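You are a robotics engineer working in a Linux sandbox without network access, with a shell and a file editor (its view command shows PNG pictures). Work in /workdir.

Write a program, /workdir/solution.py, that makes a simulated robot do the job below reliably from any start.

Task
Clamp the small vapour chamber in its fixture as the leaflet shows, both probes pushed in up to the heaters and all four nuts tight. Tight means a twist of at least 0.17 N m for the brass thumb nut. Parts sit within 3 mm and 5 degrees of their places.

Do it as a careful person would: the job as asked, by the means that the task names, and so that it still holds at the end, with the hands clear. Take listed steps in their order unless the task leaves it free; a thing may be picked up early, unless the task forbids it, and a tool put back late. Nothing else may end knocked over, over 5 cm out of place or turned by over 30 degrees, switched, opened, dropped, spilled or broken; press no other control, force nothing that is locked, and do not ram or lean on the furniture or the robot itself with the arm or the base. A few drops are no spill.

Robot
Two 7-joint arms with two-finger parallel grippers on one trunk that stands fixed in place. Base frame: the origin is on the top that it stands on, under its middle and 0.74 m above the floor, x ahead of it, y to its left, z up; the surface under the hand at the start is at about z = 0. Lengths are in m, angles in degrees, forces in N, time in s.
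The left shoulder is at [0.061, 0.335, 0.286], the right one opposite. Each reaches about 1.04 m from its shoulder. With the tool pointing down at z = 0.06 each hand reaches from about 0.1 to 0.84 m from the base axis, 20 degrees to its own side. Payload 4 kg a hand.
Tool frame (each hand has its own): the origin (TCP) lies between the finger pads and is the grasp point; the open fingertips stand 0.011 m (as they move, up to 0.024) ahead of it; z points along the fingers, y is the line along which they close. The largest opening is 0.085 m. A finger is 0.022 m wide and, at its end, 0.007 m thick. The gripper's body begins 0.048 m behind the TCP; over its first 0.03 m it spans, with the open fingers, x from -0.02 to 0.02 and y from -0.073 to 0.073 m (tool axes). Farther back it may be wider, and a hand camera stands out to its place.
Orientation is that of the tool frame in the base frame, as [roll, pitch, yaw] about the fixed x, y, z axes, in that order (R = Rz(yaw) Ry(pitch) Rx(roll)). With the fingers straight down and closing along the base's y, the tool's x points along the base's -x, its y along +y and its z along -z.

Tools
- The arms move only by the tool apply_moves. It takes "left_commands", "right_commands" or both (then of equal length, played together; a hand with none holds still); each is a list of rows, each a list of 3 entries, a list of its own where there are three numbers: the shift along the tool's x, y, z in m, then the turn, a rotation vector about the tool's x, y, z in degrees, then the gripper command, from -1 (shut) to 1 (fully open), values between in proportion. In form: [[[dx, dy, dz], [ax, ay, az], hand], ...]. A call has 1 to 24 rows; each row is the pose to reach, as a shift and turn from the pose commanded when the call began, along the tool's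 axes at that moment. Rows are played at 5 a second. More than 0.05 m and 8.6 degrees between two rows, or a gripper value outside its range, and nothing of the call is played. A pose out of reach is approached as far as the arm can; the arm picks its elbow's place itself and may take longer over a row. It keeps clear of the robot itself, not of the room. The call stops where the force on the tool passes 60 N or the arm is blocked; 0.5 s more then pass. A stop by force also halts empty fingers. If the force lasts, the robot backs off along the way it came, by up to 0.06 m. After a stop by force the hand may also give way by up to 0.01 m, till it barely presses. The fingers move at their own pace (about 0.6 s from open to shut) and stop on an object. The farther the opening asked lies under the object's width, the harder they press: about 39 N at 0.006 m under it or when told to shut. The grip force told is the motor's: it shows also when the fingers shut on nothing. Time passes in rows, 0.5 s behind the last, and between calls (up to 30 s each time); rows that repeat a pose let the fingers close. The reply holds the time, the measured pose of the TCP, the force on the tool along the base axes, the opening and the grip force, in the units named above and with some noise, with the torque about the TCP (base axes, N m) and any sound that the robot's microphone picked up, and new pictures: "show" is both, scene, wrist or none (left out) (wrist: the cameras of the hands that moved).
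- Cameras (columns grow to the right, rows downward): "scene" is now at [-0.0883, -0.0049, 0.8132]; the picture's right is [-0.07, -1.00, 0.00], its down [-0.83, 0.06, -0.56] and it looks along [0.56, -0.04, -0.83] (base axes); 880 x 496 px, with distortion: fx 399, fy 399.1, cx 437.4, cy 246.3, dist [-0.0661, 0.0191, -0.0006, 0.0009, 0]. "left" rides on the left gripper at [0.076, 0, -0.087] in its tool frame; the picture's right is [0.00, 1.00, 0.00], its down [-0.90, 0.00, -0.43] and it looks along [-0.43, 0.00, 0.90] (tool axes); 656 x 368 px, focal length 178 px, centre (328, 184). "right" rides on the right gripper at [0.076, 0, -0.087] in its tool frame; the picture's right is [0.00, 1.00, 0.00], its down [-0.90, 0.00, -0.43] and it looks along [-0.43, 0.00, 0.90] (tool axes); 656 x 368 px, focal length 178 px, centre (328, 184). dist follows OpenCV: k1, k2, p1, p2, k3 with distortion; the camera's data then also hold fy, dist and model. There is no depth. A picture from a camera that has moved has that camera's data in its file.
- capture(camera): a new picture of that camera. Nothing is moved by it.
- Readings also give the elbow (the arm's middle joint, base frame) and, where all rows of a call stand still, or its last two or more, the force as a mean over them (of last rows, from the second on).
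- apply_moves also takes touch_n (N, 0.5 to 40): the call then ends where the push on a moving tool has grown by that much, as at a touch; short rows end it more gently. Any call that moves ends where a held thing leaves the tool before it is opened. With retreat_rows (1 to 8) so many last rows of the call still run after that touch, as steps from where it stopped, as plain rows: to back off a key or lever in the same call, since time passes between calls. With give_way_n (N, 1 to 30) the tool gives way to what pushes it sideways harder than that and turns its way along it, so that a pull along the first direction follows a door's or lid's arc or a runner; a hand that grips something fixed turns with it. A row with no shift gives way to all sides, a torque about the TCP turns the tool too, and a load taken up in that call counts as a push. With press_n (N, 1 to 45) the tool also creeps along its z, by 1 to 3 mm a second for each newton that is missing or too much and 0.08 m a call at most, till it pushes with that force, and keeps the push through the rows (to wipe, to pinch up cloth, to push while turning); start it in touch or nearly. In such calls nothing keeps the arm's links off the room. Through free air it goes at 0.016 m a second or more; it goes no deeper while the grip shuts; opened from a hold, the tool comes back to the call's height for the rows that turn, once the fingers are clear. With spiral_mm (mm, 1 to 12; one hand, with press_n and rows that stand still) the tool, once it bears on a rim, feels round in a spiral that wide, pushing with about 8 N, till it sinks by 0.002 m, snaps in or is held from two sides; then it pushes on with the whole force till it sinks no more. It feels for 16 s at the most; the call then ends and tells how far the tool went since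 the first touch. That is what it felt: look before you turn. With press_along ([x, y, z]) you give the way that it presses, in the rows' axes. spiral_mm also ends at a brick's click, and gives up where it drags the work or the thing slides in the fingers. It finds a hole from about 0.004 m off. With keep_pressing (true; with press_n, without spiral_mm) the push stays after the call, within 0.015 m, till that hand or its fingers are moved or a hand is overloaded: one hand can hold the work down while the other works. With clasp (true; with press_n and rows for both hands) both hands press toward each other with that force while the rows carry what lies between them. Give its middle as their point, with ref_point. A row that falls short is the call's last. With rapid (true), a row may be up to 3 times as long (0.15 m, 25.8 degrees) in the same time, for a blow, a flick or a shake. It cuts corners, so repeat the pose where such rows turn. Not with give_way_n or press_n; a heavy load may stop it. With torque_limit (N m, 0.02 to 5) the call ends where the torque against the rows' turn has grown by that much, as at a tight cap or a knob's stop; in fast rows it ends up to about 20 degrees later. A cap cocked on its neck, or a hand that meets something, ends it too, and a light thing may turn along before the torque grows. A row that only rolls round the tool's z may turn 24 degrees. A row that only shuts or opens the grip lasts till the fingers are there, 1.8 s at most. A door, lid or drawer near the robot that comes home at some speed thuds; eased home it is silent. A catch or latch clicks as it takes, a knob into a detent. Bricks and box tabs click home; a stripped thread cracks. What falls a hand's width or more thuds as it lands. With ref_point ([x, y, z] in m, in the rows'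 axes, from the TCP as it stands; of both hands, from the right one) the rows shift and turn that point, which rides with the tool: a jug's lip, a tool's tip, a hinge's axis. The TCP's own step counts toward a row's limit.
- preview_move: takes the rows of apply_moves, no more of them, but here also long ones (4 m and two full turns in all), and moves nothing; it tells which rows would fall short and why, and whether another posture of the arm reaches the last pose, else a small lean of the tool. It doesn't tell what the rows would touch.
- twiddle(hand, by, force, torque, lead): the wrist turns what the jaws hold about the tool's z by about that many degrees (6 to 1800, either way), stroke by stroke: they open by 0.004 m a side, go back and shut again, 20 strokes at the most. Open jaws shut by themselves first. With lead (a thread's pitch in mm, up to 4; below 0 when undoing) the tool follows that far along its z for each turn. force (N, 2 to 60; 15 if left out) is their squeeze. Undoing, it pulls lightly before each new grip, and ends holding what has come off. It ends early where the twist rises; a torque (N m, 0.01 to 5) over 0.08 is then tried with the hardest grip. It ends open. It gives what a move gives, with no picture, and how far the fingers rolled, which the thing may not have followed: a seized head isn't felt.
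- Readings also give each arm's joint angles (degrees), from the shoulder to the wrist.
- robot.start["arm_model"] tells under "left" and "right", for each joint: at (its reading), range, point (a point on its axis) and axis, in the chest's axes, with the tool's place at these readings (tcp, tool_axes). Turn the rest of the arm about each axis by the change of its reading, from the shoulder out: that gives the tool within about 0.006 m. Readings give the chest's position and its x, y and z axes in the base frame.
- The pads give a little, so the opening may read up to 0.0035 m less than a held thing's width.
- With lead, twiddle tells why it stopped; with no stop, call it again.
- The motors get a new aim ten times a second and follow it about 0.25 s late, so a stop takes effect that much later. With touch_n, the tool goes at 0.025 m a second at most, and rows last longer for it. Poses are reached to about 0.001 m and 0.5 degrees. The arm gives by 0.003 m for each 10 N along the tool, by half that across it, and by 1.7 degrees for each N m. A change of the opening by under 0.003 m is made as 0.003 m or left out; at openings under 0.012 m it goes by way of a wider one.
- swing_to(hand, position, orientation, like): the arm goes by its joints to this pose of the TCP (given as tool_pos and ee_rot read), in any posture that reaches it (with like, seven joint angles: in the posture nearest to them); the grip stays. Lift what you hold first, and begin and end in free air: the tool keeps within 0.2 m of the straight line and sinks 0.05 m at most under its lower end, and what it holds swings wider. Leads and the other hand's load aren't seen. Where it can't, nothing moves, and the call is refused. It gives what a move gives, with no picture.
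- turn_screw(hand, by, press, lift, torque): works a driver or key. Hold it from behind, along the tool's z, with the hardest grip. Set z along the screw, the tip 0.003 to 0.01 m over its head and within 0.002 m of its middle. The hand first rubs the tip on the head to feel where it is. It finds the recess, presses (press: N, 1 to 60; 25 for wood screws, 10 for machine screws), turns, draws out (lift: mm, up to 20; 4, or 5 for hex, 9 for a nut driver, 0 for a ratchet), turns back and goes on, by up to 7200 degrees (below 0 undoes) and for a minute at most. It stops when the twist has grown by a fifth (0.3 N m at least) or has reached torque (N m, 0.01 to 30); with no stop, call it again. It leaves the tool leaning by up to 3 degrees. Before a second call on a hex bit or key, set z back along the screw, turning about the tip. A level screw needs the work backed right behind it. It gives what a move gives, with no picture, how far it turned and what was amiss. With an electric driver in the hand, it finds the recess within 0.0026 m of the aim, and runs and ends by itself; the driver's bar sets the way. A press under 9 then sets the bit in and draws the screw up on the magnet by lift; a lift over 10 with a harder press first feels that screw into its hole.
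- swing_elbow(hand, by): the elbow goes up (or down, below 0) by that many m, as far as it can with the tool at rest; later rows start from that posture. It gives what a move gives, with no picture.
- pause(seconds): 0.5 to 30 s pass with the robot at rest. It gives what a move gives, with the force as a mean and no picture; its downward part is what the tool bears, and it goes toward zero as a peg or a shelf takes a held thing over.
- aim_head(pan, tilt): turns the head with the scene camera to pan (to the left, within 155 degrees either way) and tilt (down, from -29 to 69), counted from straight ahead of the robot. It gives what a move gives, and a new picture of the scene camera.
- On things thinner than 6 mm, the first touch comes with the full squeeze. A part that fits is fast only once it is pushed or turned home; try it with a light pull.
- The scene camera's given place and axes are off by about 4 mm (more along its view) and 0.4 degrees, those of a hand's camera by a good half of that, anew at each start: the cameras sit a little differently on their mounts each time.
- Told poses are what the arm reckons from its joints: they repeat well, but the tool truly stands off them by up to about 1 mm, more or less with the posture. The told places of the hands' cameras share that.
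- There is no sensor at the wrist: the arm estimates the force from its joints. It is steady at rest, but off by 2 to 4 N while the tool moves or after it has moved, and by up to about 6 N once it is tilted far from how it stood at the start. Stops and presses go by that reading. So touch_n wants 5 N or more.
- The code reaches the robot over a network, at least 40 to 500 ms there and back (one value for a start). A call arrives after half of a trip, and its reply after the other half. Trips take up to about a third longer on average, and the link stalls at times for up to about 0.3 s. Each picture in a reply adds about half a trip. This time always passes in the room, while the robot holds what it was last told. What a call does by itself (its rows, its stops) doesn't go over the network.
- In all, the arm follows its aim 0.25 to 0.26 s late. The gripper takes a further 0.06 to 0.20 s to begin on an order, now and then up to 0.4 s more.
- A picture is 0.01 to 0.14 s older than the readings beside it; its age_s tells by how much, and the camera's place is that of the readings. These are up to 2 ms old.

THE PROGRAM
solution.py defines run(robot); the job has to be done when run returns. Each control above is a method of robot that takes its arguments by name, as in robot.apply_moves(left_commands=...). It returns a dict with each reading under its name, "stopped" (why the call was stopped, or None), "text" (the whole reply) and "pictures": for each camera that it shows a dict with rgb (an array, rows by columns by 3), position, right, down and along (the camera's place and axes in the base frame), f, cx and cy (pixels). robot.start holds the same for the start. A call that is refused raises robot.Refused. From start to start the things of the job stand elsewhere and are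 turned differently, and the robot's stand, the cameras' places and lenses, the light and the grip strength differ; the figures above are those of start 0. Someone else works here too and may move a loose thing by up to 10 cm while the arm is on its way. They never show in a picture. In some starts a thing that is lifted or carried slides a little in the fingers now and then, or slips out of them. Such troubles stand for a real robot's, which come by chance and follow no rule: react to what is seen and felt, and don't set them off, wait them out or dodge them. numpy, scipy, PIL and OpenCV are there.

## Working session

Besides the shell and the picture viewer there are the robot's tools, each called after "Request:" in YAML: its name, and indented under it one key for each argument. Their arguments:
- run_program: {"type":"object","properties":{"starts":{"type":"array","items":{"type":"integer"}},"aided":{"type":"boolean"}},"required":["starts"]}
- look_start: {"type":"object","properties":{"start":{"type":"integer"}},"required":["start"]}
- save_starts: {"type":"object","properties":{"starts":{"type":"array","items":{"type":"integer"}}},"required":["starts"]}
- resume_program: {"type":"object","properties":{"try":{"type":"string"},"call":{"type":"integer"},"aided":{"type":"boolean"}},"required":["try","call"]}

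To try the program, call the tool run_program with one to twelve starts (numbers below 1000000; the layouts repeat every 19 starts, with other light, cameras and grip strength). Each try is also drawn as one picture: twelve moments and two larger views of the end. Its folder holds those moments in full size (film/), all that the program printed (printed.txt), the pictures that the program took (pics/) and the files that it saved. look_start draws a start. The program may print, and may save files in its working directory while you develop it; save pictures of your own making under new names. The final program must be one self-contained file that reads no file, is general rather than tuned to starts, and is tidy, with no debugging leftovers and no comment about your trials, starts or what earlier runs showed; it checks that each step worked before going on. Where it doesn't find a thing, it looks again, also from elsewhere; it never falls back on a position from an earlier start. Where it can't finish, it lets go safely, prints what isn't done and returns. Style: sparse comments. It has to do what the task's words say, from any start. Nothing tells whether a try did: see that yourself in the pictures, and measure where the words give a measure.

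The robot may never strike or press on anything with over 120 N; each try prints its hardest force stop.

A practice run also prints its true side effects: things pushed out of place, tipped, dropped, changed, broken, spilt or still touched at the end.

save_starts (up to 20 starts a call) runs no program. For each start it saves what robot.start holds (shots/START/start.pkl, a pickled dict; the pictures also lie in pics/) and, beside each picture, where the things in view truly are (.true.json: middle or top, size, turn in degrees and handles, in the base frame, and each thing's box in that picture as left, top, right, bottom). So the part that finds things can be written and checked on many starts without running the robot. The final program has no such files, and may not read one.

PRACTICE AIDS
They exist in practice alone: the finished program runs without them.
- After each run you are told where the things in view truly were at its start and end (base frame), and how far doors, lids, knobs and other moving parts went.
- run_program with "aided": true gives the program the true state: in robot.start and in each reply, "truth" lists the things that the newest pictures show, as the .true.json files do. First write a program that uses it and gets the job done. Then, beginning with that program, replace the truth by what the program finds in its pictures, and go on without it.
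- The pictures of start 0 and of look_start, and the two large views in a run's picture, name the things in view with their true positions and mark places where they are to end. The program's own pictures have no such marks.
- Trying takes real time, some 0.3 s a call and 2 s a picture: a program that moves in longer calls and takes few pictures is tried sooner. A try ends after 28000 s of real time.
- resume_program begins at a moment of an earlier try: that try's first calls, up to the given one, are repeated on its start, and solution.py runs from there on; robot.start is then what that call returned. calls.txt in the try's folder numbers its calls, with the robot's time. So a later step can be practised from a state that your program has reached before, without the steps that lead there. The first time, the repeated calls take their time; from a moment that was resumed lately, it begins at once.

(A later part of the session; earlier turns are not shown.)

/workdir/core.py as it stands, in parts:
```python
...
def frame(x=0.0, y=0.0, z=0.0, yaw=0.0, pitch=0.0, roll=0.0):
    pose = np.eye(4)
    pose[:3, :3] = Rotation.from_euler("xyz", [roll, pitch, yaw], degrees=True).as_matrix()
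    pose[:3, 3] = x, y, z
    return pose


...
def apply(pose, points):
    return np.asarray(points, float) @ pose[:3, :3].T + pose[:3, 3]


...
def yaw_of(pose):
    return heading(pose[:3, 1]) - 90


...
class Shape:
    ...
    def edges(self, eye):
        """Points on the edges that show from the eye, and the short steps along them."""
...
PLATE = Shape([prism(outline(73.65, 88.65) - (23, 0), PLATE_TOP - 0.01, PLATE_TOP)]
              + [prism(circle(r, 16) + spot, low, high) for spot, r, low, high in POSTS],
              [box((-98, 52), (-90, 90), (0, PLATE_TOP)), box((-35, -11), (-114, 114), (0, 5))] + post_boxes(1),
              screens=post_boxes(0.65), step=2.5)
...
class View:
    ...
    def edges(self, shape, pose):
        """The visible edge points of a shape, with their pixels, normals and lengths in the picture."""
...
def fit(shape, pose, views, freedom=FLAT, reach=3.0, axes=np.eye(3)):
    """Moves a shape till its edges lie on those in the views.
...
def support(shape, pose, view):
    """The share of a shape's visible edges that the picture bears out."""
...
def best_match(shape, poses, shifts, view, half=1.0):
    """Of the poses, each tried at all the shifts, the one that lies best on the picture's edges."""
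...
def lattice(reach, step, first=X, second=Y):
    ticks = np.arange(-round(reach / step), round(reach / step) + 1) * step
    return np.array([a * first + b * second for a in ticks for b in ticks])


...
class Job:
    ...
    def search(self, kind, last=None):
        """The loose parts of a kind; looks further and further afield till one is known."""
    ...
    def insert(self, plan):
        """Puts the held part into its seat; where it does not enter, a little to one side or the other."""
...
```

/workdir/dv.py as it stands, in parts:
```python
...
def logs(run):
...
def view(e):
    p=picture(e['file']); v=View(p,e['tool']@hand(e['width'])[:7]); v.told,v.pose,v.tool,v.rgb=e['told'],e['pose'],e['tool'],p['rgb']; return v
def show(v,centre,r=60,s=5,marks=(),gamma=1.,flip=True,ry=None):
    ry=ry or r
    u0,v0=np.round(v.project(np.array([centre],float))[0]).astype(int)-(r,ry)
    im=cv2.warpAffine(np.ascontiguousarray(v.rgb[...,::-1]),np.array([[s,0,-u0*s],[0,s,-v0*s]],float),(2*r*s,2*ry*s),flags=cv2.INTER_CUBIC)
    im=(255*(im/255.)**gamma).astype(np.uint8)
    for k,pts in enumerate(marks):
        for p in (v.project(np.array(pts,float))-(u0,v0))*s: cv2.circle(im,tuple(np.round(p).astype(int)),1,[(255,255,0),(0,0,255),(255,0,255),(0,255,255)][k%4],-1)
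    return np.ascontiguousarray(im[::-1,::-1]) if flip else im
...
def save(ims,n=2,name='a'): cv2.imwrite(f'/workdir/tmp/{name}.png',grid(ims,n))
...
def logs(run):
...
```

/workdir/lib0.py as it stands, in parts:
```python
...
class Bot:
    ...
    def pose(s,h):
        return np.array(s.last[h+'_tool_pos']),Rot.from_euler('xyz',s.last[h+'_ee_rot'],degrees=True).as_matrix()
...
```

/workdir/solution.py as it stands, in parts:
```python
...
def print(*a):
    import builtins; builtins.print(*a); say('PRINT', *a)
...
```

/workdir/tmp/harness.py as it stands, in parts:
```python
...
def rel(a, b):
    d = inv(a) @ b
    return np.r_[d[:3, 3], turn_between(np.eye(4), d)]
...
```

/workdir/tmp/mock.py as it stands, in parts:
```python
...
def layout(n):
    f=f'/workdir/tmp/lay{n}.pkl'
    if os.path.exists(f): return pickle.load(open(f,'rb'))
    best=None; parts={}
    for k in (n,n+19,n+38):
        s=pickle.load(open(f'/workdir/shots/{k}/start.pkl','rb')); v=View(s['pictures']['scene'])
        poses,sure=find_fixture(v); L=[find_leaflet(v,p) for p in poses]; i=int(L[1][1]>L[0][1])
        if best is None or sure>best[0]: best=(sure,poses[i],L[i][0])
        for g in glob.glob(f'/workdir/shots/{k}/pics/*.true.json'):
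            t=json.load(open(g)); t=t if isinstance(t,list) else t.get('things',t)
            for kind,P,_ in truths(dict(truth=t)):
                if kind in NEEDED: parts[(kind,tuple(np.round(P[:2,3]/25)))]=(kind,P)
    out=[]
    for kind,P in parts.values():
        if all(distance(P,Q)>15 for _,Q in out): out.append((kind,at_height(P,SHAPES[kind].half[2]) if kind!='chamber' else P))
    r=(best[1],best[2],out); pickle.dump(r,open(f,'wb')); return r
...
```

Request:
run_program:
  starts: [200,201,202,203,204,205,206,207,208,209,210,211]
  aided: true

```text
start 200: the program ran to its end; ended at 1778 s after 653 calls; force stops 0; side effects: none; picture: runs/031_start200/film.png
truly, at the start (base frame, m): heater cradle middle [0.28, 0.326, 0.009], turned 166.0 degrees; copper heater middle [0.289, 0.162, 0.012], turned 28.0 degrees; thermocouple probe middle [0.42, 0.065, 0.008], turned 88.0 degrees; copper heater middle [0.138, 0.219, 0.012], turned -59.0 degrees; thermocouple probe middle [0.176, 0.05, 0.008], turned 168.0 degrees; small vapour chamber middle [0.354, 0.184, 0.011], turned -81.0 degrees; flanged heat sink middle [0.43, 0.341, 0.016], turned 11.0 degrees; spacer sleeve middle [0.465, -0.028, 0.013], turned -130.0 degrees; spacer sleeve middle [0.248, -0.358, 0.013], turned 69.0 degrees; spacer sleeve middle [0.445, -0.334, 0.013], turned -114.0 degrees; spacer sleeve middle [0.315, -0.218, 0.013], turned -177.0 degrees; brass thumb nut middle [0.479, -0.121, 0.009], turned 35.0 degrees; brass thumb nut middle [0.237, -0.126, 0.009], turned -69.0 degrees; brass thumb nut middle [0.401, -0.175, 0.009], turned 157.0 degrees; brass thumb nut middle [0.328, -0.27, 0.009], turned -117.0 degrees; test stack leaflet middle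 [0.611, -0.003, 0.133], turned -90.0 degrees
truly, at the end (base frame, m): heater cradle middle [0.37, -0.04, 0.021], turned 90.0 degrees; thermocouple probe middle [0.321, -0.06, 0.02], turned -90.0 degrees; thermocouple probe middle [0.321, -0.019, 0.02], turned -91.0 degrees; flanged heat sink middle [0.37, -0.041, 0.061], turned -90.0 degrees; spacer sleeve middle [0.342, 0.022, 0.066], turned -55.0 degrees; spacer sleeve middle [0.342, -0.103, 0.066], turned 158.0 degrees; spacer sleeve middle [0.398, 0.022, 0.066], turned -69.0 degrees; spacer sleeve middle [0.398, -0.102, 0.066], turned -178.0 degrees; brass thumb nut middle [0.398, 0.022, 0.088], turned 58.0 degrees; brass thumb nut middle [0.342, 0.022, 0.088], turned -91.0 degrees; brass thumb nut middle [0.398, -0.102, 0.088], turned 131.0 degrees; brass thumb nut middle [0.342, -0.102, 0.088], turned -93.0 degrees
Trying again: the fingers closed to 0 mm on the probe.
The stack is built and clamped.

start 201: the program ran to its end; ended at 1957 s after 757 calls; force stops 0; side effects: none; picture: runs/031_start201/film.png
truly, at the start (base frame, m): heater cradle middle [0.247, 0.201, 0.009], turned -150.0 degrees; copper heater middle [0.088, 0.077, 0.012], turned 49.0 degrees; thermocouple probe middle [0.162, 0.079, 0.008], turned 112.0 degrees; copper heater middle [0.347, 0.402, 0.012], turned 48.0 degrees; thermocouple probe middle [0.212, -0.106, 0.008], turned 115.0 degrees; small vapour chamber middle [0.359, 0.218, 0.012], turned -91.0 degrees; flanged heat sink middle [0.565, 0.358, 0.016], turned -36.0 degrees; spacer sleeve middle [0.331, -0.256, 0.013], turned 64.0 degrees; spacer sleeve middle [0.369, -0.338, 0.013], turned 150.0 degrees; spacer sleeve middle [0.46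, -0.457, 0.013], turned 66.0 degrees; spacer sleeve middle [0.294, -0.286, 0.013], turned -128.0 degrees; brass thumb nut middle [0.339, -0.177, 0.009], turned -92.0 degrees; brass thumb nut middle [0.244, -0.202, 0.009], turned 180.0 degrees; brass thumb nut middle [0.168, -0.004, 0.009], turned -63.0 degrees; brass thumb nut middle [0.241, -0.263, 0.009], turned 117.0 degrees; test stack leaflet middle [0.544, -0.019, 0.133], turned -94.0 degrees
truly, at the end (base frame, m): heater cradle middle [0.37, 0.01, 0.021], turned 90.0 degrees; thermocouple probe middle [0.321, 0.029, 0.02], turned -90.0 degrees; thermocouple probe middle [0.321, -0.011, 0.02], turned -90.0 degrees; flanged heat sink middle [0.371, 0.01, 0.061], turned -90.0 degrees; spacer sleeve middle [0.342, 0.072, 0.066], turned 110.0 degrees; spacer sleeve middle [0.398, 0.072, 0.066], turned -153.0 degrees; spacer sleeve middle [0.343, -0.052, 0.066], turned 126.0 degrees; spacer sleeve middle [0.399, -0.052, 0.066], turned -38.0 degrees; brass thumb nut middle [0.398, -0.052, 0.088], turned -86.0 degrees; brass thumb nut middle [0.398, 0.072, 0.088], turned -164.0 degrees; brass thumb nut middle [0.342, 0.072, 0.088], turned -94.0 degrees; brass thumb nut middle [0.342, -0.052, 0.088], turned 120.0 degrees
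Trying again: the cradle does not go in.
Trying again: the part has slipped out of the fingers.
Trying again: the part has slipped out of the fingers.
The stack is built and clamped.

start 202: the program ran to its end; ended at 1616 s after 597 calls; force stops 0; side effects: none; picture: runs/031_start202/film.png
truly, at the start (base frame, m): heater cradle middle [0.714, 0.251, 0.009], turned -123.0 degrees; copper heater middle [0.646, 0.076, 0.012], turned -121.0 degrees; thermocouple probe middle [0.284, 0.092, 0.008], turned -178.0 degrees; copper heater middle [0.574, -0.173, 0.012], turned 67.0 degrees; thermocouple probe middle [0.113, -0.056, 0.008], turned -155.0 degrees; small vapour chamber middle [0.63, -0.02, 0.002], turned -178.0 degrees; flanged heat sink middle [0.788, -0.151, 0.016], turned -170.0 degrees; spacer sleeve middle [0.098, 0.017, 0.013], turned 50.0 degrees; spacer sleeve middle [0.071, -0.145, 0.013], turned -146.0 degrees; spacer sleeve middle [0.236, -0.04, 0.013], turned 158.0 degrees; spacer sleeve middle [0.232, 0.077, 0.013], turned 40.0 degrees; brass thumb nut middle [0.399, 0.092, 0.009], turned -121.0 degrees; brass thumb nut middle [0.293, 0.209, 0.009], turned -1.0 degrees; brass thumb nut middle [0.169, -0.059, 0.009], turned -13.0 degrees; brass thumb nut middle [0.169, -0.169, 0.009], turned -86.0 degrees; test stack leaflet middle [0.415, -0.32, 0.133], turned -179.0 degrees
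truly, at the end (base frame, m): heater cradle middle [0.41, -0.07, 0.021], turned -180.0 degrees; thermocouple probe middle [0.43, -0.021, 0.02], turned -180.0 degrees; thermocouple probe middle [0.39, -0.021, 0.02], turned 180.0 degrees; flanged heat sink middle [0.411, -0.07, 0.061], turned -180.0 degrees; spacer sleeve middle [0.472, -0.097, 0.066], turned 5.0 degrees; spacer sleeve middle [0.348, -0.042, 0.066], turned 156.0 degrees; spacer sleeve middle [0.472, -0.042, 0.066], turned 128.0 degrees; spacer sleeve middle [0.348, -0.097, 0.066], turned 11.0 degrees; brass thumb nut middle [0.472, -0.042, 0.088], turned -152.0 degrees; brass thumb nut middle [0.348, -0.042, 0.088], turned -47.0 degrees; brass thumb nut middle [0.348, -0.098, 0.088], turned -58.0 degrees; brass thumb nut middle [0.472, -0.098, 0.088], turned -73.0 degrees; wiring chart middle [0.41, -0.561, 0.133], turned 0.0 degrees; test stack leaflet middle [0.415, -0.32, 0.133], turned -179.0 degrees
The stack is built and clamped.

start 203: the program ran to its end; ended at 1919 s after 680 calls; force stops 0; side effects: none; picture: runs/031_start203/film.png
truly, at the start (base frame, m): heater cradle middle [0.326, -0.081, 0.009], turned -150.0 degrees; copper heater middle [0.115, 0.161, 0.012], turned 18.0 degrees; thermocouple probe middle [0.632, 0.057, 0.008], turned 10.0 degrees; copper heater middle [0.379, 0.151, 0.012], turned 89.0 degrees; thermocouple probe middle [0.693, -0.094, 0.008], turned 134.0 degrees; small vapour chamber middle [0.265, 0.05, 0.01], turned 5.0 degrees; flanged heat sink middle [0.175, -0.175, 0.016], turned -122.0 degrees; spacer sleeve middle [0.799, 0.137, 0.013], turned 61.0 degrees; spacer sleeve middle [0.655, -0.021, 0.013], turned -80.0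 degrees; spacer sleeve middle [0.534, 0.163, 0.013], turned -95.0 degrees; spacer sleeve middle [0.451, -0.186, 0.013], turned -116.0 degrees; brass thumb nut middle [0.459, 0.174, 0.009], turned 109.0 degrees; brass thumb nut middle [0.799, 0.003, 0.009], turned 68.0 degrees; brass thumb nut middle [0.822, 0.286, 0.009], turned 10.0 degrees; brass thumb nut middle [0.857, -0.125, 0.009], turned -34.0 degrees; test stack leaflet middle [0.433, 0.319, 0.133], turned 0.0 degrees
truly, at the end (base frame, m): heater cradle middle [0.49, 0.07, 0.021], turned 180.0 degrees; thermocouple probe middle [0.47, 0.021, 0.02], turned 0.0 degrees; thermocouple probe middle [0.51, 0.021, 0.02], turned 0.0 degrees; flanged heat sink middle [0.491, 0.069, 0.061], turned 0.0 degrees; spacer sleeve middle [0.552, 0.042, 0.066], turned 75.0 degrees; spacer sleeve middle [0.552, 0.097, 0.066], turned -80.0 degrees; spacer sleeve middle [0.428, 0.041, 0.066], turned -110.0 degrees; spacer sleeve middle [0.428, 0.097, 0.066], turned -85.0 degrees; brass thumb nut middle [0.428, 0.042, 0.088], turned 70.0 degrees; brass thumb nut middle [0.552, 0.098, 0.088], turned 37.0 degrees; brass thumb nut middle [0.428, 0.098, 0.088], turned -86.0 degrees; brass thumb nut middle [0.552, 0.042, 0.088], turned -42.0 degrees; wiring chart middle [0.49, 0.561, 0.133], turned 180.0 degrees; test stack leaflet middle [0.433, 0.319, 0.133], turned 0.0 degrees
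The stack is built and clamped.

start 204: the program ran to its end; ended at 3134 s after 672 calls; force stops 0; side effects: none; picture: runs/031_start204/film.png
truly, at the start (base frame, m): heater cradle middle [0.178, 0.163, 0.009], turned -177.0 degrees; copper heater middle [0.269, 0.471, 0.012], turned 93.0 degrees; thermocouple probe middle [0.269, -0.185, 0.008], turned 57.0 degrees; copper heater middle [0.44, 0.298, 0.012], turned 18.0 degrees; thermocouple probe middle [0.197, -0.08, 0.008], turned 174.0 degrees; small vapour chamber middle [0.326, 0.293, 0.002], turned -97.0 degrees; flanged heat sink middle [0.499, 0.471, 0.016], turned -118.0 degrees; spacer sleeve middle [0.451, 0.106, 0.013], turned -154.0 degrees; spacer sleeve middle [0.316, 0.202, 0.013], turned 34.0 degrees; spacer sleeve middle [0.366, -0.196, 0.013], turned -10.0 degrees; spacer sleeve middle [0.342, -0.138, 0.013], turned -127.0 degrees; brass thumb nut middle [0.463, -0.263, 0.009], turned 149.0 degrees; brass thumb nut middle [0.432, -0.124, 0.009], turned 124.0 degrees; brass thumb nut middle [0.49, -0.349, 0.009], turned -58.0 degrees; brass thumb nut middle [0.331, -0.302, 0.009], turned 95.0 degrees; test stack leaflet middle [0.62, 0.075, 0.133], turned -89.0 degrees
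truly, at the end (base frame, m): heater cradle middle [0.37, 0.06, 0.021], turned 90.0 degrees; thermocouple probe middle [0.321, 0.04, 0.02], turned -90.0 degrees; thermocouple probe middle [0.321, 0.08, 0.02], turned -90.0 degrees; flanged heat sink middle [0.37, 0.059, 0.061], turned 90.0 degrees; spacer sleeve middle [0.398, 0.122, 0.066], turned 114.0 degrees; spacer sleeve middle [0.342, 0.122, 0.066], turned 22.0 degrees; spacer sleeve middle [0.343, -0.002, 0.066], turned 20.0 degrees; spacer sleeve middle [0.398, -0.002, 0.066], turned -127.0 degrees; brass thumb nut middle [0.398, -0.002, 0.088], turned 165.0 degrees; brass thumb nut middle [0.342, 0.122, 0.088], turned 136.0 degrees; brass thumb nut middle [0.342, -0.002, 0.088], turned -30.0 degrees; brass thumb nut middle [0.398, 0.122, 0.088], turned 125.0 degrees
The stack is built and clamped.

start 205: the program ran to its end; ended at 1153 s after 524 calls; force stops 0; side effects: none; picture: runs/031_start205/film.png
truly, at the start (base frame, m): heater cradle middle [0.055, 0.181, 0.009], turned 7.0 degrees; copper heater middle [0.136, 0.119, 0.012], turned 111.0 degrees; thermocouple probe middle [0.132, 0.07, 0.008], turned 103.0 degrees; copper heater middle [0.225, 0.175, 0.012], turned 67.0 degrees; thermocouple probe middle [0.578, -0.278, 0.008], turned -101.0 degrees; small vapour chamber middle [0.407, 0.187, 0.01], turned -89.0 degrees; flanged heat sink middle [0.594, 0.322, 0.016], turned 157.0 degrees; spacer sleeve middle [0.398, -0.359, 0.013], turned 84.0 degrees; spacer sleeve middle [0.193, -0.219, 0.013], turned -114.0 degrees; spacer sleeve middle [0.407, -0.107, 0.013], turned -52.0 degrees; spacer sleeve middle [0.231, -0.333, 0.013], turned -69.0 degrees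; brass thumb nut middle [0.115, -0.15, 0.009], turned 36.0 degrees; brass thumb nut middle [0.435, -0.287, 0.009], turned 60.0 degrees; brass thumb nut middle [0.309, -0.113, 0.009], turned 2.0 degrees; brass thumb nut middle [0.305, -0.237, 0.009], turned -134.0 degrees; test stack leaflet middle [0.564, 0.015, 0.133], turned -90.0 degrees
truly, at the end (base frame, m): heater cradle middle [0.007, 0.241, 0.009], turned 5.0 degrees; copper heater middle [0.136, 0.119, 0.012], turned 111.0 degrees; thermocouple probe middle [0.132, 0.07, 0.008], turned 103.0 degrees; copper heater middle [0.225, 0.175, 0.012], turned 67.0 degrees; thermocouple probe middle [0.578, -0.278, 0.008], turned -101.0 degrees; small vapour chamber middle [0.407, 0.187, 0.01], turned -89.0 degrees; flanged heat sink middle [0.594, 0.322, 0.016], turned 157.0 degrees; spacer sleeve middle [0.398, -0.359, 0.013], turned 84.0 degrees; spacer sleeve middle [0.193, -0.219, 0.013], turned -114.0 degrees; spacer sleeve middle [0.407, -0.107, 0.013], turned -52.0 degrees; spacer sleeve middle [0.231, -0.333, 0.013], turned -69.0 degrees; brass thumb nut middle [0.115, -0.15, 0.009], turned 36.0 degrees; brass thumb nut middle [0.435, -0.287, 0.009], turned 60.0 degrees; brass thumb nut middle [0.309, -0.113, 0.009], turned 2.0 degrees; brass thumb nut middle [0.305, -0.237, 0.009], turned -134.0 degrees
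Trying otherwise: the right arm finds no way.
Trying again: no cradle can be taken.
Trying otherwise: the right arm finds no way.
Trying otherwise: the right arm finds no way.
Trying again: no cradle can be taken.
Trying otherwise: the right arm finds no way.
Trying otherwise: the right arm finds no way.
Trying again: no cradle can be taken.
Trying otherwise: the left arm was stopped on its way.
Trying otherwise: the right arm finds no way.
Trying otherwise: the right arm finds no way.
Trying again: no cradle can be taken.
Not finished, since the cradle does not get into its seat. Not done: cradle, heater 1, heater 2, probe 1, probe 2, chamber, heat sink, sleeve 1, sleeve 2, sleeve 3, sleeve 4, nut 1, nut 2, nut 3, nut 4.

start 206: the program ran to its end; ended at 2092 s after 768 calls; force stops 0; side effects: none; picture: runs/031_start206/film.png
truly, at the start (base frame, m): heater cradle middle [0.187, 0.034, 0.009], turned 102.0 degrees; copper heater middle [0.259, 0.315, 0.012], turned -100.0 degrees; thermocouple probe middle [0.351, -0.198, 0.008], turned 175.0 degrees; copper heater middle [0.325, 0.235, 0.012], turned 79.0 degrees; thermocouple probe middle [0.193, -0.207, 0.008], turned 160.0 degrees; small vapour chamber middle [0.447, 0.193, 0.002], turned -112.0 degrees; flanged heat sink middle [0.526, 0.387, 0.016], turned 84.0 degrees; spacer sleeve middle [0.468, -0.171, 0.013], turned -18.0 degrees; spacer sleeve middle [0.483, 0.111, 0.013], turned -55.0 degrees; spacer sleeve middle [0.381, -0.343, 0.013], turned -87.0 degrees; spacer sleeve middle [0.313, -0.427, 0.013], turned -168.0 degrees; brass thumb nut middle [0.404, -0.128, 0.009], turned 151.0 degrees; brass thumb nut middle [0.472, -0.025, 0.009], turned -94.0 degrees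; brass thumb nut middle [0.286, -0.34, 0.009], turned 151.0 degrees; brass thumb nut middle [0.378, -0.292, 0.009], turned 148.0 degrees; test stack leaflet middle [0.614, 0.01, 0.133], turned -90.0 degrees
truly, at the end (base frame, m): heater cradle middle [0.37, 0.01, 0.021], turned 90.0 degrees; thermocouple probe middle [0.321, 0.03, 0.02], turned -90.0 degrees; thermocouple probe middle [0.321, -0.01, 0.02], turned -90.0 degrees; flanged heat sink middle [0.37, 0.01, 0.061], turned 90.0 degrees; spacer sleeve middle [0.398, -0.051, 0.066], turned -3.0 degrees; spacer sleeve middle [0.342, 0.072, 0.066], turned -68.0 degrees; spacer sleeve middle [0.398, 0.073, 0.066], turned -87.0 degrees; spacer sleeve middle [0.343, -0.052, 0.066], turned -113.0 degrees; brass thumb nut middle [0.398, -0.052, 0.088], turned -153.0 degrees; brass thumb nut middle [0.342, 0.072, 0.088], turned 57.0 degrees; brass thumb nut middle [0.342, -0.052, 0.088], turned 150.0 degrees; brass thumb nut middle [0.398, 0.072, 0.088], turned 177.0 degrees
Trying again: the part has slipped out of the fingers.
Trying again: the part has slipped out of the fingers.
The stack is built and clamped.

start 207: the program ran to its end; ended at 1956 s after 620 calls; force stops 0; side effects: none; picture: runs/031_start207/film.png
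truly, at the start (base frame, m): heater cradle middle [0.133, -0.054, 0.009], turned 81.0 degrees; copper heater middle [0.254, 0.059, 0.012], turned 42.0 degrees; thermocouple probe middle [0.304, -0.225, 0.008], turned -91.0 degrees; copper heater middle [0.248, 0.004, 0.012], turned -25.0 degrees; thermocouple probe middle [0.365, -0.52, 0.008], turned -66.0 degrees; small vapour chamber middle [0.439, 0.074, 0.002], turned -116.0 degrees; flanged heat sink middle [0.541, 0.293, 0.016], turned -135.0 degrees; spacer sleeve middle [0.437, -0.32, 0.013], turned -27.0 degrees; spacer sleeve middle [0.459, -0.41, 0.013], turned -167.0 degrees; spacer sleeve middle [0.355, -0.355, 0.013], turned -8.0 degrees; spacer sleeve middle [0.255, -0.36, 0.013], turned 180.0 degrees; brass thumb nut middle [0.452, -0.081, 0.009], turned -161.0 degrees; brass thumb nut middle [0.234, -0.137, 0.009], turned -139.0 degrees; brass thumb nut middle [0.226, -0.29, 0.009], turned -19.0 degrees; brass thumb nut middle [0.403, -0.242, 0.009], turned -48.0 degrees; test stack leaflet middle [0.605, -0.065, 0.133], turned -89.0 degrees
truly, at the end (base frame, m): heater cradle middle [0.37, -0.09, 0.021], turned 90.0 degrees; thermocouple probe middle [0.321, -0.07, 0.02], turned -90.0 degrees; thermocouple probe middle [0.321, -0.11, 0.02], turned -90.0 degrees; flanged heat sink middle [0.37, -0.091, 0.061], turned 90.0 degrees; spacer sleeve middle [0.342, -0.028, 0.066], turned 19.0 degrees; spacer sleeve middle [0.342, -0.152, 0.066], turned -114.0 degrees; spacer sleeve middle [0.398, -0.152, 0.066], turned 22.0 degrees; spacer sleeve middle [0.398, -0.028, 0.066], turned -91.0 degrees; brass thumb nut middle [0.342, -0.028, 0.088], turned -178.0 degrees; brass thumb nut middle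 [0.398, -0.028, 0.088], turned -151.0 degrees; brass thumb nut middle [0.342, -0.152, 0.088], turned 25.0 degrees; brass thumb nut middle [0.398, -0.152, 0.088], turned -61.0 degrees
Trying again: the fingers closed to 36 mm on the chamber.
The stack is built and clamped.

start 208: the program ran to its end; ended at 48 s after 25 calls; force stops 0; side effects: none; picture: runs/031_start208/film.png
truly, at the start (base frame, m): heater cradle middle [0.214, 0.047, 0.009], turned -6.0 degrees; copper heater middle [0.469, 0.188, 0.012], turned 62.0 degrees; thermocouple probe middle [0.536, -0.33, 0.008], turned -109.0 degrees; copper heater middle [0.464, 0.046, 0.012], turned 79.0 degrees; thermocouple probe middle [0.456, -0.155, 0.008], turned 131.0 degrees; small vapour chamber middle [0.394, 0.14, 0.015], turned -103.0 degrees; flanged heat sink middle [0.392, 0.297, 0.016], turned 177.0 degrees; spacer sleeve middle [0.477, -0.07, 0.013], turned -140.0 degrees; spacer sleeve middle [0.365, -0.357, 0.013], turned 92.0 degrees; spacer sleeve middle [0.274, -0.234, 0.013], turned 38.0 degrees; spacer sleeve middle [0.247, -0.32, 0.013], turned -50.0 degrees; brass thumb nut middle [0.359, -0.503, 0.009], turned -156.0 degrees; brass thumb nut middle [0.211, -0.254, 0.009], turned -42.0 degrees; brass thumb nut middle [0.32, -0.556, 0.009], turned 119.0 degrees; brass thumb nut middle [0.171, -0.398, 0.009], turned 6.0 degrees; test stack leaflet middle [0.609, -0.052, 0.133], turned -89.0 degrees
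truly, at the end (base frame, m): heater cradle middle [0.214, 0.047, 0.009], turned -6.0 degrees; copper heater middle [0.469, 0.188, 0.012], turned 62.0 degrees; thermocouple probe middle [0.536, -0.33, 0.008], turned -109.0 degrees; copper heater middle [0.464, 0.046, 0.012], turned 79.0 degrees; thermocouple probe middle [0.456, -0.155, 0.008], turned 131.0 degrees; small vapour chamber middle [0.394, 0.14, 0.015], turned -103.0 degrees; flanged heat sink middle [0.392, 0.297, 0.016], turned 177.0 degrees; spacer sleeve middle [0.477, -0.07, 0.013], turned -140.0 degrees; spacer sleeve middle [0.365, -0.357, 0.013], turned 92.0 degrees; spacer sleeve middle [0.274, -0.234, 0.013], turned 38.0 degrees; spacer sleeve middle [0.247, -0.32, 0.013], turned -50.0 degrees; brass thumb nut middle [0.359, -0.503, 0.009], turned -156.0 degrees; brass thumb nut middle [0.211, -0.254, 0.009], turned -42.0 degrees; brass thumb nut middle [0.32, -0.556, 0.009], turned 119.0 degrees; brass thumb nut middle [0.171, -0.398, 0.009], turned 6.0 degrees
Not finished, since the fixture cannot be measured. Not done: cradle, heater 1, heater 2, probe 1, probe 2, chamber, heat sink, sleeve 1, sleeve 2, sleeve 3, sleeve 4, nut 1, nut 2, nut 3, nut 4.

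start 209: the program ran to its end; ended at 3695 s after 1615 calls; force stops 0; side effects: none; picture: runs/031_start209/film.png
truly, at the start (base frame, m): heater cradle middle [0.624, 0.157, 0.009], turned -161.0 degrees; copper heater middle [0.693, -0.185, 0.012], turned 174.0 degrees; thermocouple probe middle [0.349, 0.038, 0.008], turned 49.0 degrees; copper heater middle [0.925, -0.048, 0.012], turned 72.0 degrees; thermocouple probe middle [0.192, -0.032, 0.008], turned -65.0 degrees; small vapour chamber middle [0.683, 0.009, 0.002], turned -152.0 degrees; flanged heat sink middle [0.788, -0.274, 0.016], turned -72.0 degrees; spacer sleeve middle [0.214, 0.123, 0.013], turned -36.0 degrees; spacer sleeve middle [0.211, 0.048, 0.013], turned -14.0 degrees; spacer sleeve middle [0.521, 0.115, 0.013], turned -80.0 degrees; spacer sleeve middle [0.395, 0.148, 0.013], turned -21.0 degrees; brass thumb nut middle [0.162, -0.209, 0.009], turned 17.0 degrees; brass thumb nut middle [0.146, -0.107, 0.009], turned 130.0 degrees; brass thumb nut middle [0.231, -0.131, 0.009], turned -53.0 degrees; brass thumb nut middle [0.291, -0.108, 0.009], turned -14.0 degrees; test stack leaflet middle [0.42, -0.272, 0.133], turned 180.0 degrees
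truly, at the end (base frame, m): thermocouple probe middle [0.53, -0.021, 0.02], turned -180.0 degrees; thermocouple probe middle [0.49, -0.021, 0.02], turned -180.0 degrees; flanged heat sink middle [0.511, -0.069, 0.061], turned 0.0 degrees; spacer sleeve middle [0.447, -0.042, 0.066], turned -66.0 degrees; spacer sleeve middle [0.448, -0.097, 0.066], turned -43.0 degrees; spacer sleeve middle [0.572, -0.042, 0.066], turned -96.0 degrees; spacer sleeve middle [0.571, -0.098, 0.066], turned -51.0 degrees; brass thumb nut middle [0.448, -0.042, 0.088], turned 5.0 degrees; brass thumb nut middle [0.572, -0.098, 0.088], turned 160.0 degrees; brass thumb nut middle [0.448, -0.098, 0.088], turned -78.0 degrees; brass thumb nut middle [0.572, -0.042, 0.088], turned -46.0 degrees; wiring chart middle [0.511, -0.564, 0.133], turned -1.0 degrees; test stack leaflet middle [0.42, -0.272, 0.133], turned 180.0 degrees
Trying again: the part has slipped out of the fingers.
Trying again: the heater 1 does not go in.
Trying again: the part has slipped out of the fingers.
Trying again: the heater 1 does not go in.
Trying again: no heater is to be found.
Trying again: the heater 1 does not go in.
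Trying again: the heater 1 does not go in.
Trying again: the heater 1 does not go in.
The stack is built and clamped.

start 210: the program ran to its end; ended at 1685 s after 617 calls; force stops 0; side effects: none; picture: runs/031_start210/film.png
truly, at the start (base frame, m): heater cradle middle [0.729, 0.073, 0.009], turned 151.0 degrees; copper heater middle [0.552, 0.145, 0.012], turned 167.0 degrees; thermocouple probe middle [0.103, -0.103, 0.008], turned 53.0 degrees; copper heater middle [0.594, 0.097, 0.012], turned 172.0 degrees; thermocouple probe middle [0.338, 0.168, 0.008], turned -141.0 degrees; small vapour chamber middle [0.744, -0.017, 0.002], turned 170.0 degrees; flanged heat sink middle [0.866, -0.177, 0.016], turned -165.0 degrees; spacer sleeve middle [0.425, 0.151, 0.013], turned -55.0 degrees; spacer sleeve middle [0.18, -0.262, 0.013], turned 103.0 degrees; spacer sleeve middle [0.465, 0.079, 0.013], turned -25.0 degrees; spacer sleeve middle [0.388, -0.139, 0.013], turned 25.0 degrees; brass thumb nut middle [0.175, -0.191, 0.009], turned -107.0 degrees; brass thumb nut middle [0.524, -0.175, 0.009], turned -121.0 degrees; brass thumb nut middle [0.219, -0.073, 0.009], turned 109.0 degrees; brass thumb nut middle [0.342, -0.159, 0.009], turned -80.0 degrees; test stack leaflet middle [0.522, -0.317, 0.133], turned -180.0 degrees
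truly, at the end (base frame, m): thermocouple probe middle [0.49, -0.021, 0.02], turned -180.0 degrees; thermocouple probe middle [0.531, -0.021, 0.02], turned -180.0 degrees; flanged heat sink middle [0.511, -0.071, 0.061], turned -180.0 degrees; spacer sleeve middle [0.572, -0.098, 0.066], turned -84.0 degrees; spacer sleeve middle [0.448, -0.043, 0.066], turned 132.0 degrees; spacer sleeve middle [0.572, -0.042, 0.066], turned -24.0 degrees; spacer sleeve middle [0.448, -0.098, 0.066], turned 10.0 degrees; brass thumb nut middle [0.448, -0.042, 0.088], turned -97.0 degrees; brass thumb nut middle [0.572, -0.042, 0.088], turned -37.0 degrees; brass thumb nut middle [0.572, -0.098, 0.088], turned 61.0 degrees; brass thumb nut middle [0.448, -0.098, 0.088], turned -100.0 degrees; wiring chart middle [0.51, -0.561, 0.133], turned 0.0 degrees; test stack leaflet middle [0.522, -0.317, 0.133], turned -180.0 degrees
Trying again: the part has slipped out of the fingers.
The stack is built and clamped.

start 211: the program ran to its end; ended at 1711 s after 605 calls; force stops 0; side effects: none; picture: runs/031_start211/film.png
truly, at the start (base frame, m): heater cradle middle [0.242, 0.247, 0.009], turned 53.0 degrees; copper heater middle [0.26, 0.403, 0.012], turned 146.0 degrees; thermocouple probe middle [0.33, -0.477, 0.008], turned -168.0 degrees; copper heater middle [0.391, 0.32, 0.012], turned 98.0 degrees; thermocouple probe middle [0.422, -0.263, 0.008], turned -156.0 degrees; small vapour chamber middle [0.432, 0.208, 0.002], turned -83.0 degrees; flanged heat sink middle [0.567, 0.413, 0.016], turned -71.0 degrees; spacer sleeve middle [0.258, -0.276, 0.013], turned 167.0 degrees; spacer sleeve middle [0.179, -0.325, 0.013], turned 114.0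 degrees; spacer sleeve middle [0.226, -0.186, 0.013], turned -122.0 degrees; spacer sleeve middle [0.254, -0.328, 0.013], turned -73.0 degrees; brass thumb nut middle [0.45, -0.042, 0.009], turned -136.0 degrees; brass thumb nut middle [0.466, -0.172, 0.009], turned -126.0 degrees; brass thumb nut middle [0.229, -0.06, 0.009], turned -28.0 degrees; brass thumb nut middle [0.312, -0.26, 0.009], turned 155.0 degrees; test stack leaflet middle [0.601, 0.04, 0.133], turned -89.0 degrees
truly, at the end (base frame, m): heater cradle middle [0.37, 0.01, 0.021], turned 90.0 degrees; thermocouple probe middle [0.321, -0.009, 0.02], turned -90.0 degrees; thermocouple probe middle [0.321, 0.03, 0.02], turned -90.0 degrees; flanged heat sink middle [0.37, 0.009, 0.061], turned -90.0 degrees; spacer sleeve middle [0.399, -0.052, 0.066], turned -149.0 degrees; spacer sleeve middle [0.342, -0.052, 0.066], turned 143.0 degrees; spacer sleeve middle [0.342, 0.072, 0.066], turned -121.0 degrees; spacer sleeve middle [0.398, 0.072, 0.066], turned 2.0 degrees; brass thumb nut middle [0.342, 0.072, 0.088], turned -154.0 degrees; brass thumb nut middle [0.398, -0.052, 0.088], turned -113.0 degrees; brass thumb nut middle [0.398, 0.072, 0.088], turned -47.0 degrees; brass thumb nut middle [0.342, -0.052, 0.088], turned 165.0 degrees
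The stack is built and clamped.
```

```bash
cd /workdir; cp core.py solution.py; python3 - <<'EOF'
import glob,re,collections,numpy as np
D=collections.defaultdict(list)
for f in glob.glob('runs/031_*/trace.txt'):
    for l in open(f):
        w=l.split()
        if len(w)>3 and w[2]=='press':
            m=re.search(r"float64\((-?[\d.]+)\)",l); k=w[3]
            if m: D[k].append(float(m.group(1)))
            if 'True' not in l or not m: print(f[5:17],l.strip())
        if len(w)>3 and w[2]=='insert' and w[3]=='probe': D['probe'].append(float(l.split('[')[1].split()[0]))
for k,v in D.items(): print(k,len(v),np.percentile(v,[0,5,50,95,100]).round(1))
EOF
cat runs/031_start208/trace.txt | cut -c1-250; ls runs/031_start208/pics
```

```text
cradle 10 [-1.6 -1.4 -0.8 -0.2  0. ]
heater 22 [-1.3 -1.2 -0.8 -0.1  0. ]
probe 20 [-1.1 -1.1  0.1  0.8  0.8]
chamber 10 [-1.4 -1.3 -0.7  0.1  0.3]
heat 11 [-1.2 -1.  -0.3  0.4  0.6]
sleeve 40 [-1.6 -0.9 -0.6  0.2  0.3]
nut 40 [-1.6 -1.5 -0.6  0.   0.2]
  22   39.9 TROUBLE in gauge the fixture cannot be measured
  22   39.9 PRINT Not finished, since the fixture cannot be measured. Not done: cradle, heater 1, heater 2, probe 1, probe 2, chamber, heat sink, sleeve 1, sleeve 2, sleeve 3, sleeve 4, nut 1, nut 2, nut 3, nut 4.
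  25   48.3 END cpu 4
000_left.json
000_left.png
000_right.json
000_right.png
000_scene.json
000_scene.png
015_scene.json
015_scene.png
019_left.json
019_left.png
022_left.json
022_left.png
026_left.json
026_left.png
```

```bash
cd /workdir; cat > tmp/t5.py <<'EOF'
import sys; sys.path.insert(0,"/workdir"); sys.path.insert(0,"/workdir/tmp")
from st import *
L=logs('031_start208'); vs=[view(e) for e in L]; pose=L[0]['fixture']; print(pose[:3,3],yaw_of(pose), L[0]['leaflet'][:3,3])
for e in L: print(rel(e['told'],e['pose']))
guesses = [pose @ frame(yaw=a) for a in (-3, -1.5, 0, 1.5, 3)]
p1 = fit(PLATE, best_match(PLATE, guesses, lattice(30, 2), vs[0]), vs[:1]); print(p1[:3,3],yaw_of(p1))
p2 = fit(PLATE, p1, vs, (3, 3, 1, 0, 0, 2), reach=2); print(p2[:3,3],yaw_of(p2),[support(PLATE,p2,v) for v in vs])
save([show(v,apply(p2,(-23,0,12)),130,2,[v.edges(PLATE,p2)[0]]) for v in vs],3)
EOF
OMP_NUM_THREADS=1 python3 tmp/t5.py
```

```text
[374.97 -87.67   0.  ] 0.9886134503814219 [521.29 -56.18   0.  ]
[-1.38  0.39  3.89 -0.   -0.   -0.  ]
[-1.37  0.38  3.91 -0.   -0.    0.  ]
[-1.38  0.37  3.92 -0.   -0.    0.  ]
[371.88 -89.03   0.  ] -0.07837607895434928
[370.41 -90.01   0.31] 0.13265932909881428 [0.44258060798912013, 0.6969635642470204, 0.6864991701728397]
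```

View /workdir/tmp/a.png

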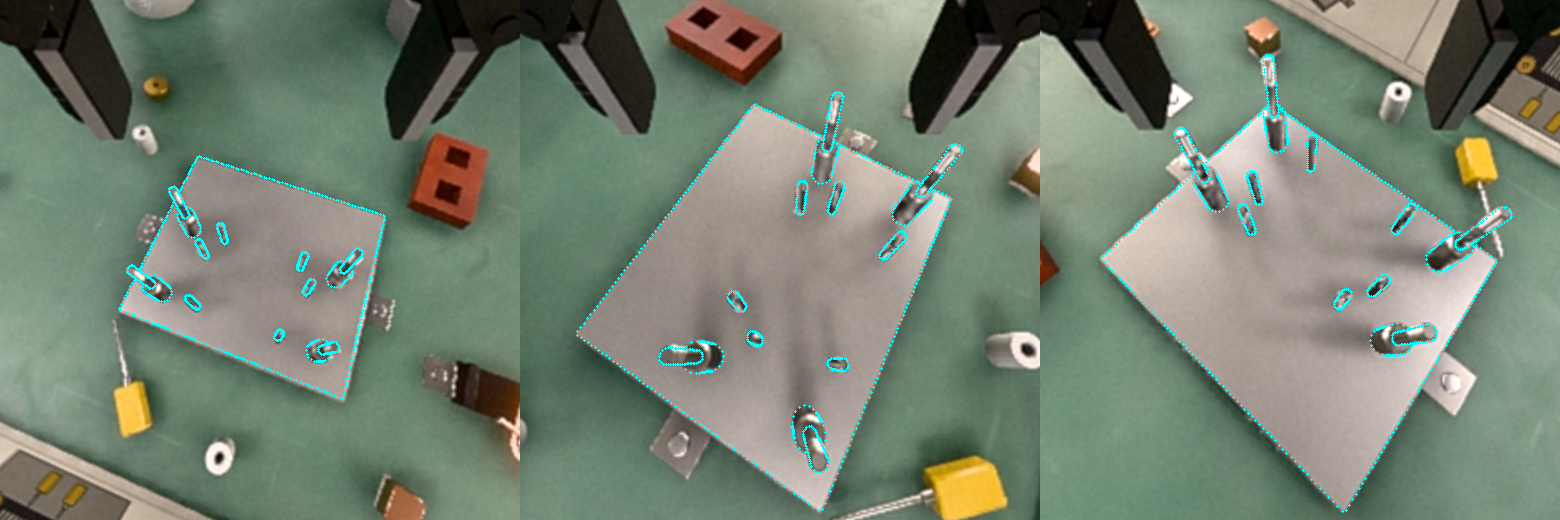

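```bash
cd /workdir && ls && wc -l src/*.py
```

```text
build.sh
core.py
dv.py
ex1.py
ex2.py
ex3.py
lib0.py
mk.sh
pics
runs
shots
solution.py
src
start0
tmp
tr.sh
vw.py
   285 src/a_geometry.py
   461 src/b_vision.py
   178 src/b_wstudy.py
   214 src/c_motion.py
   195 src/d_plan.py
   179 src/e_bench.py
   600 src/f_job.py
  2112 total
```

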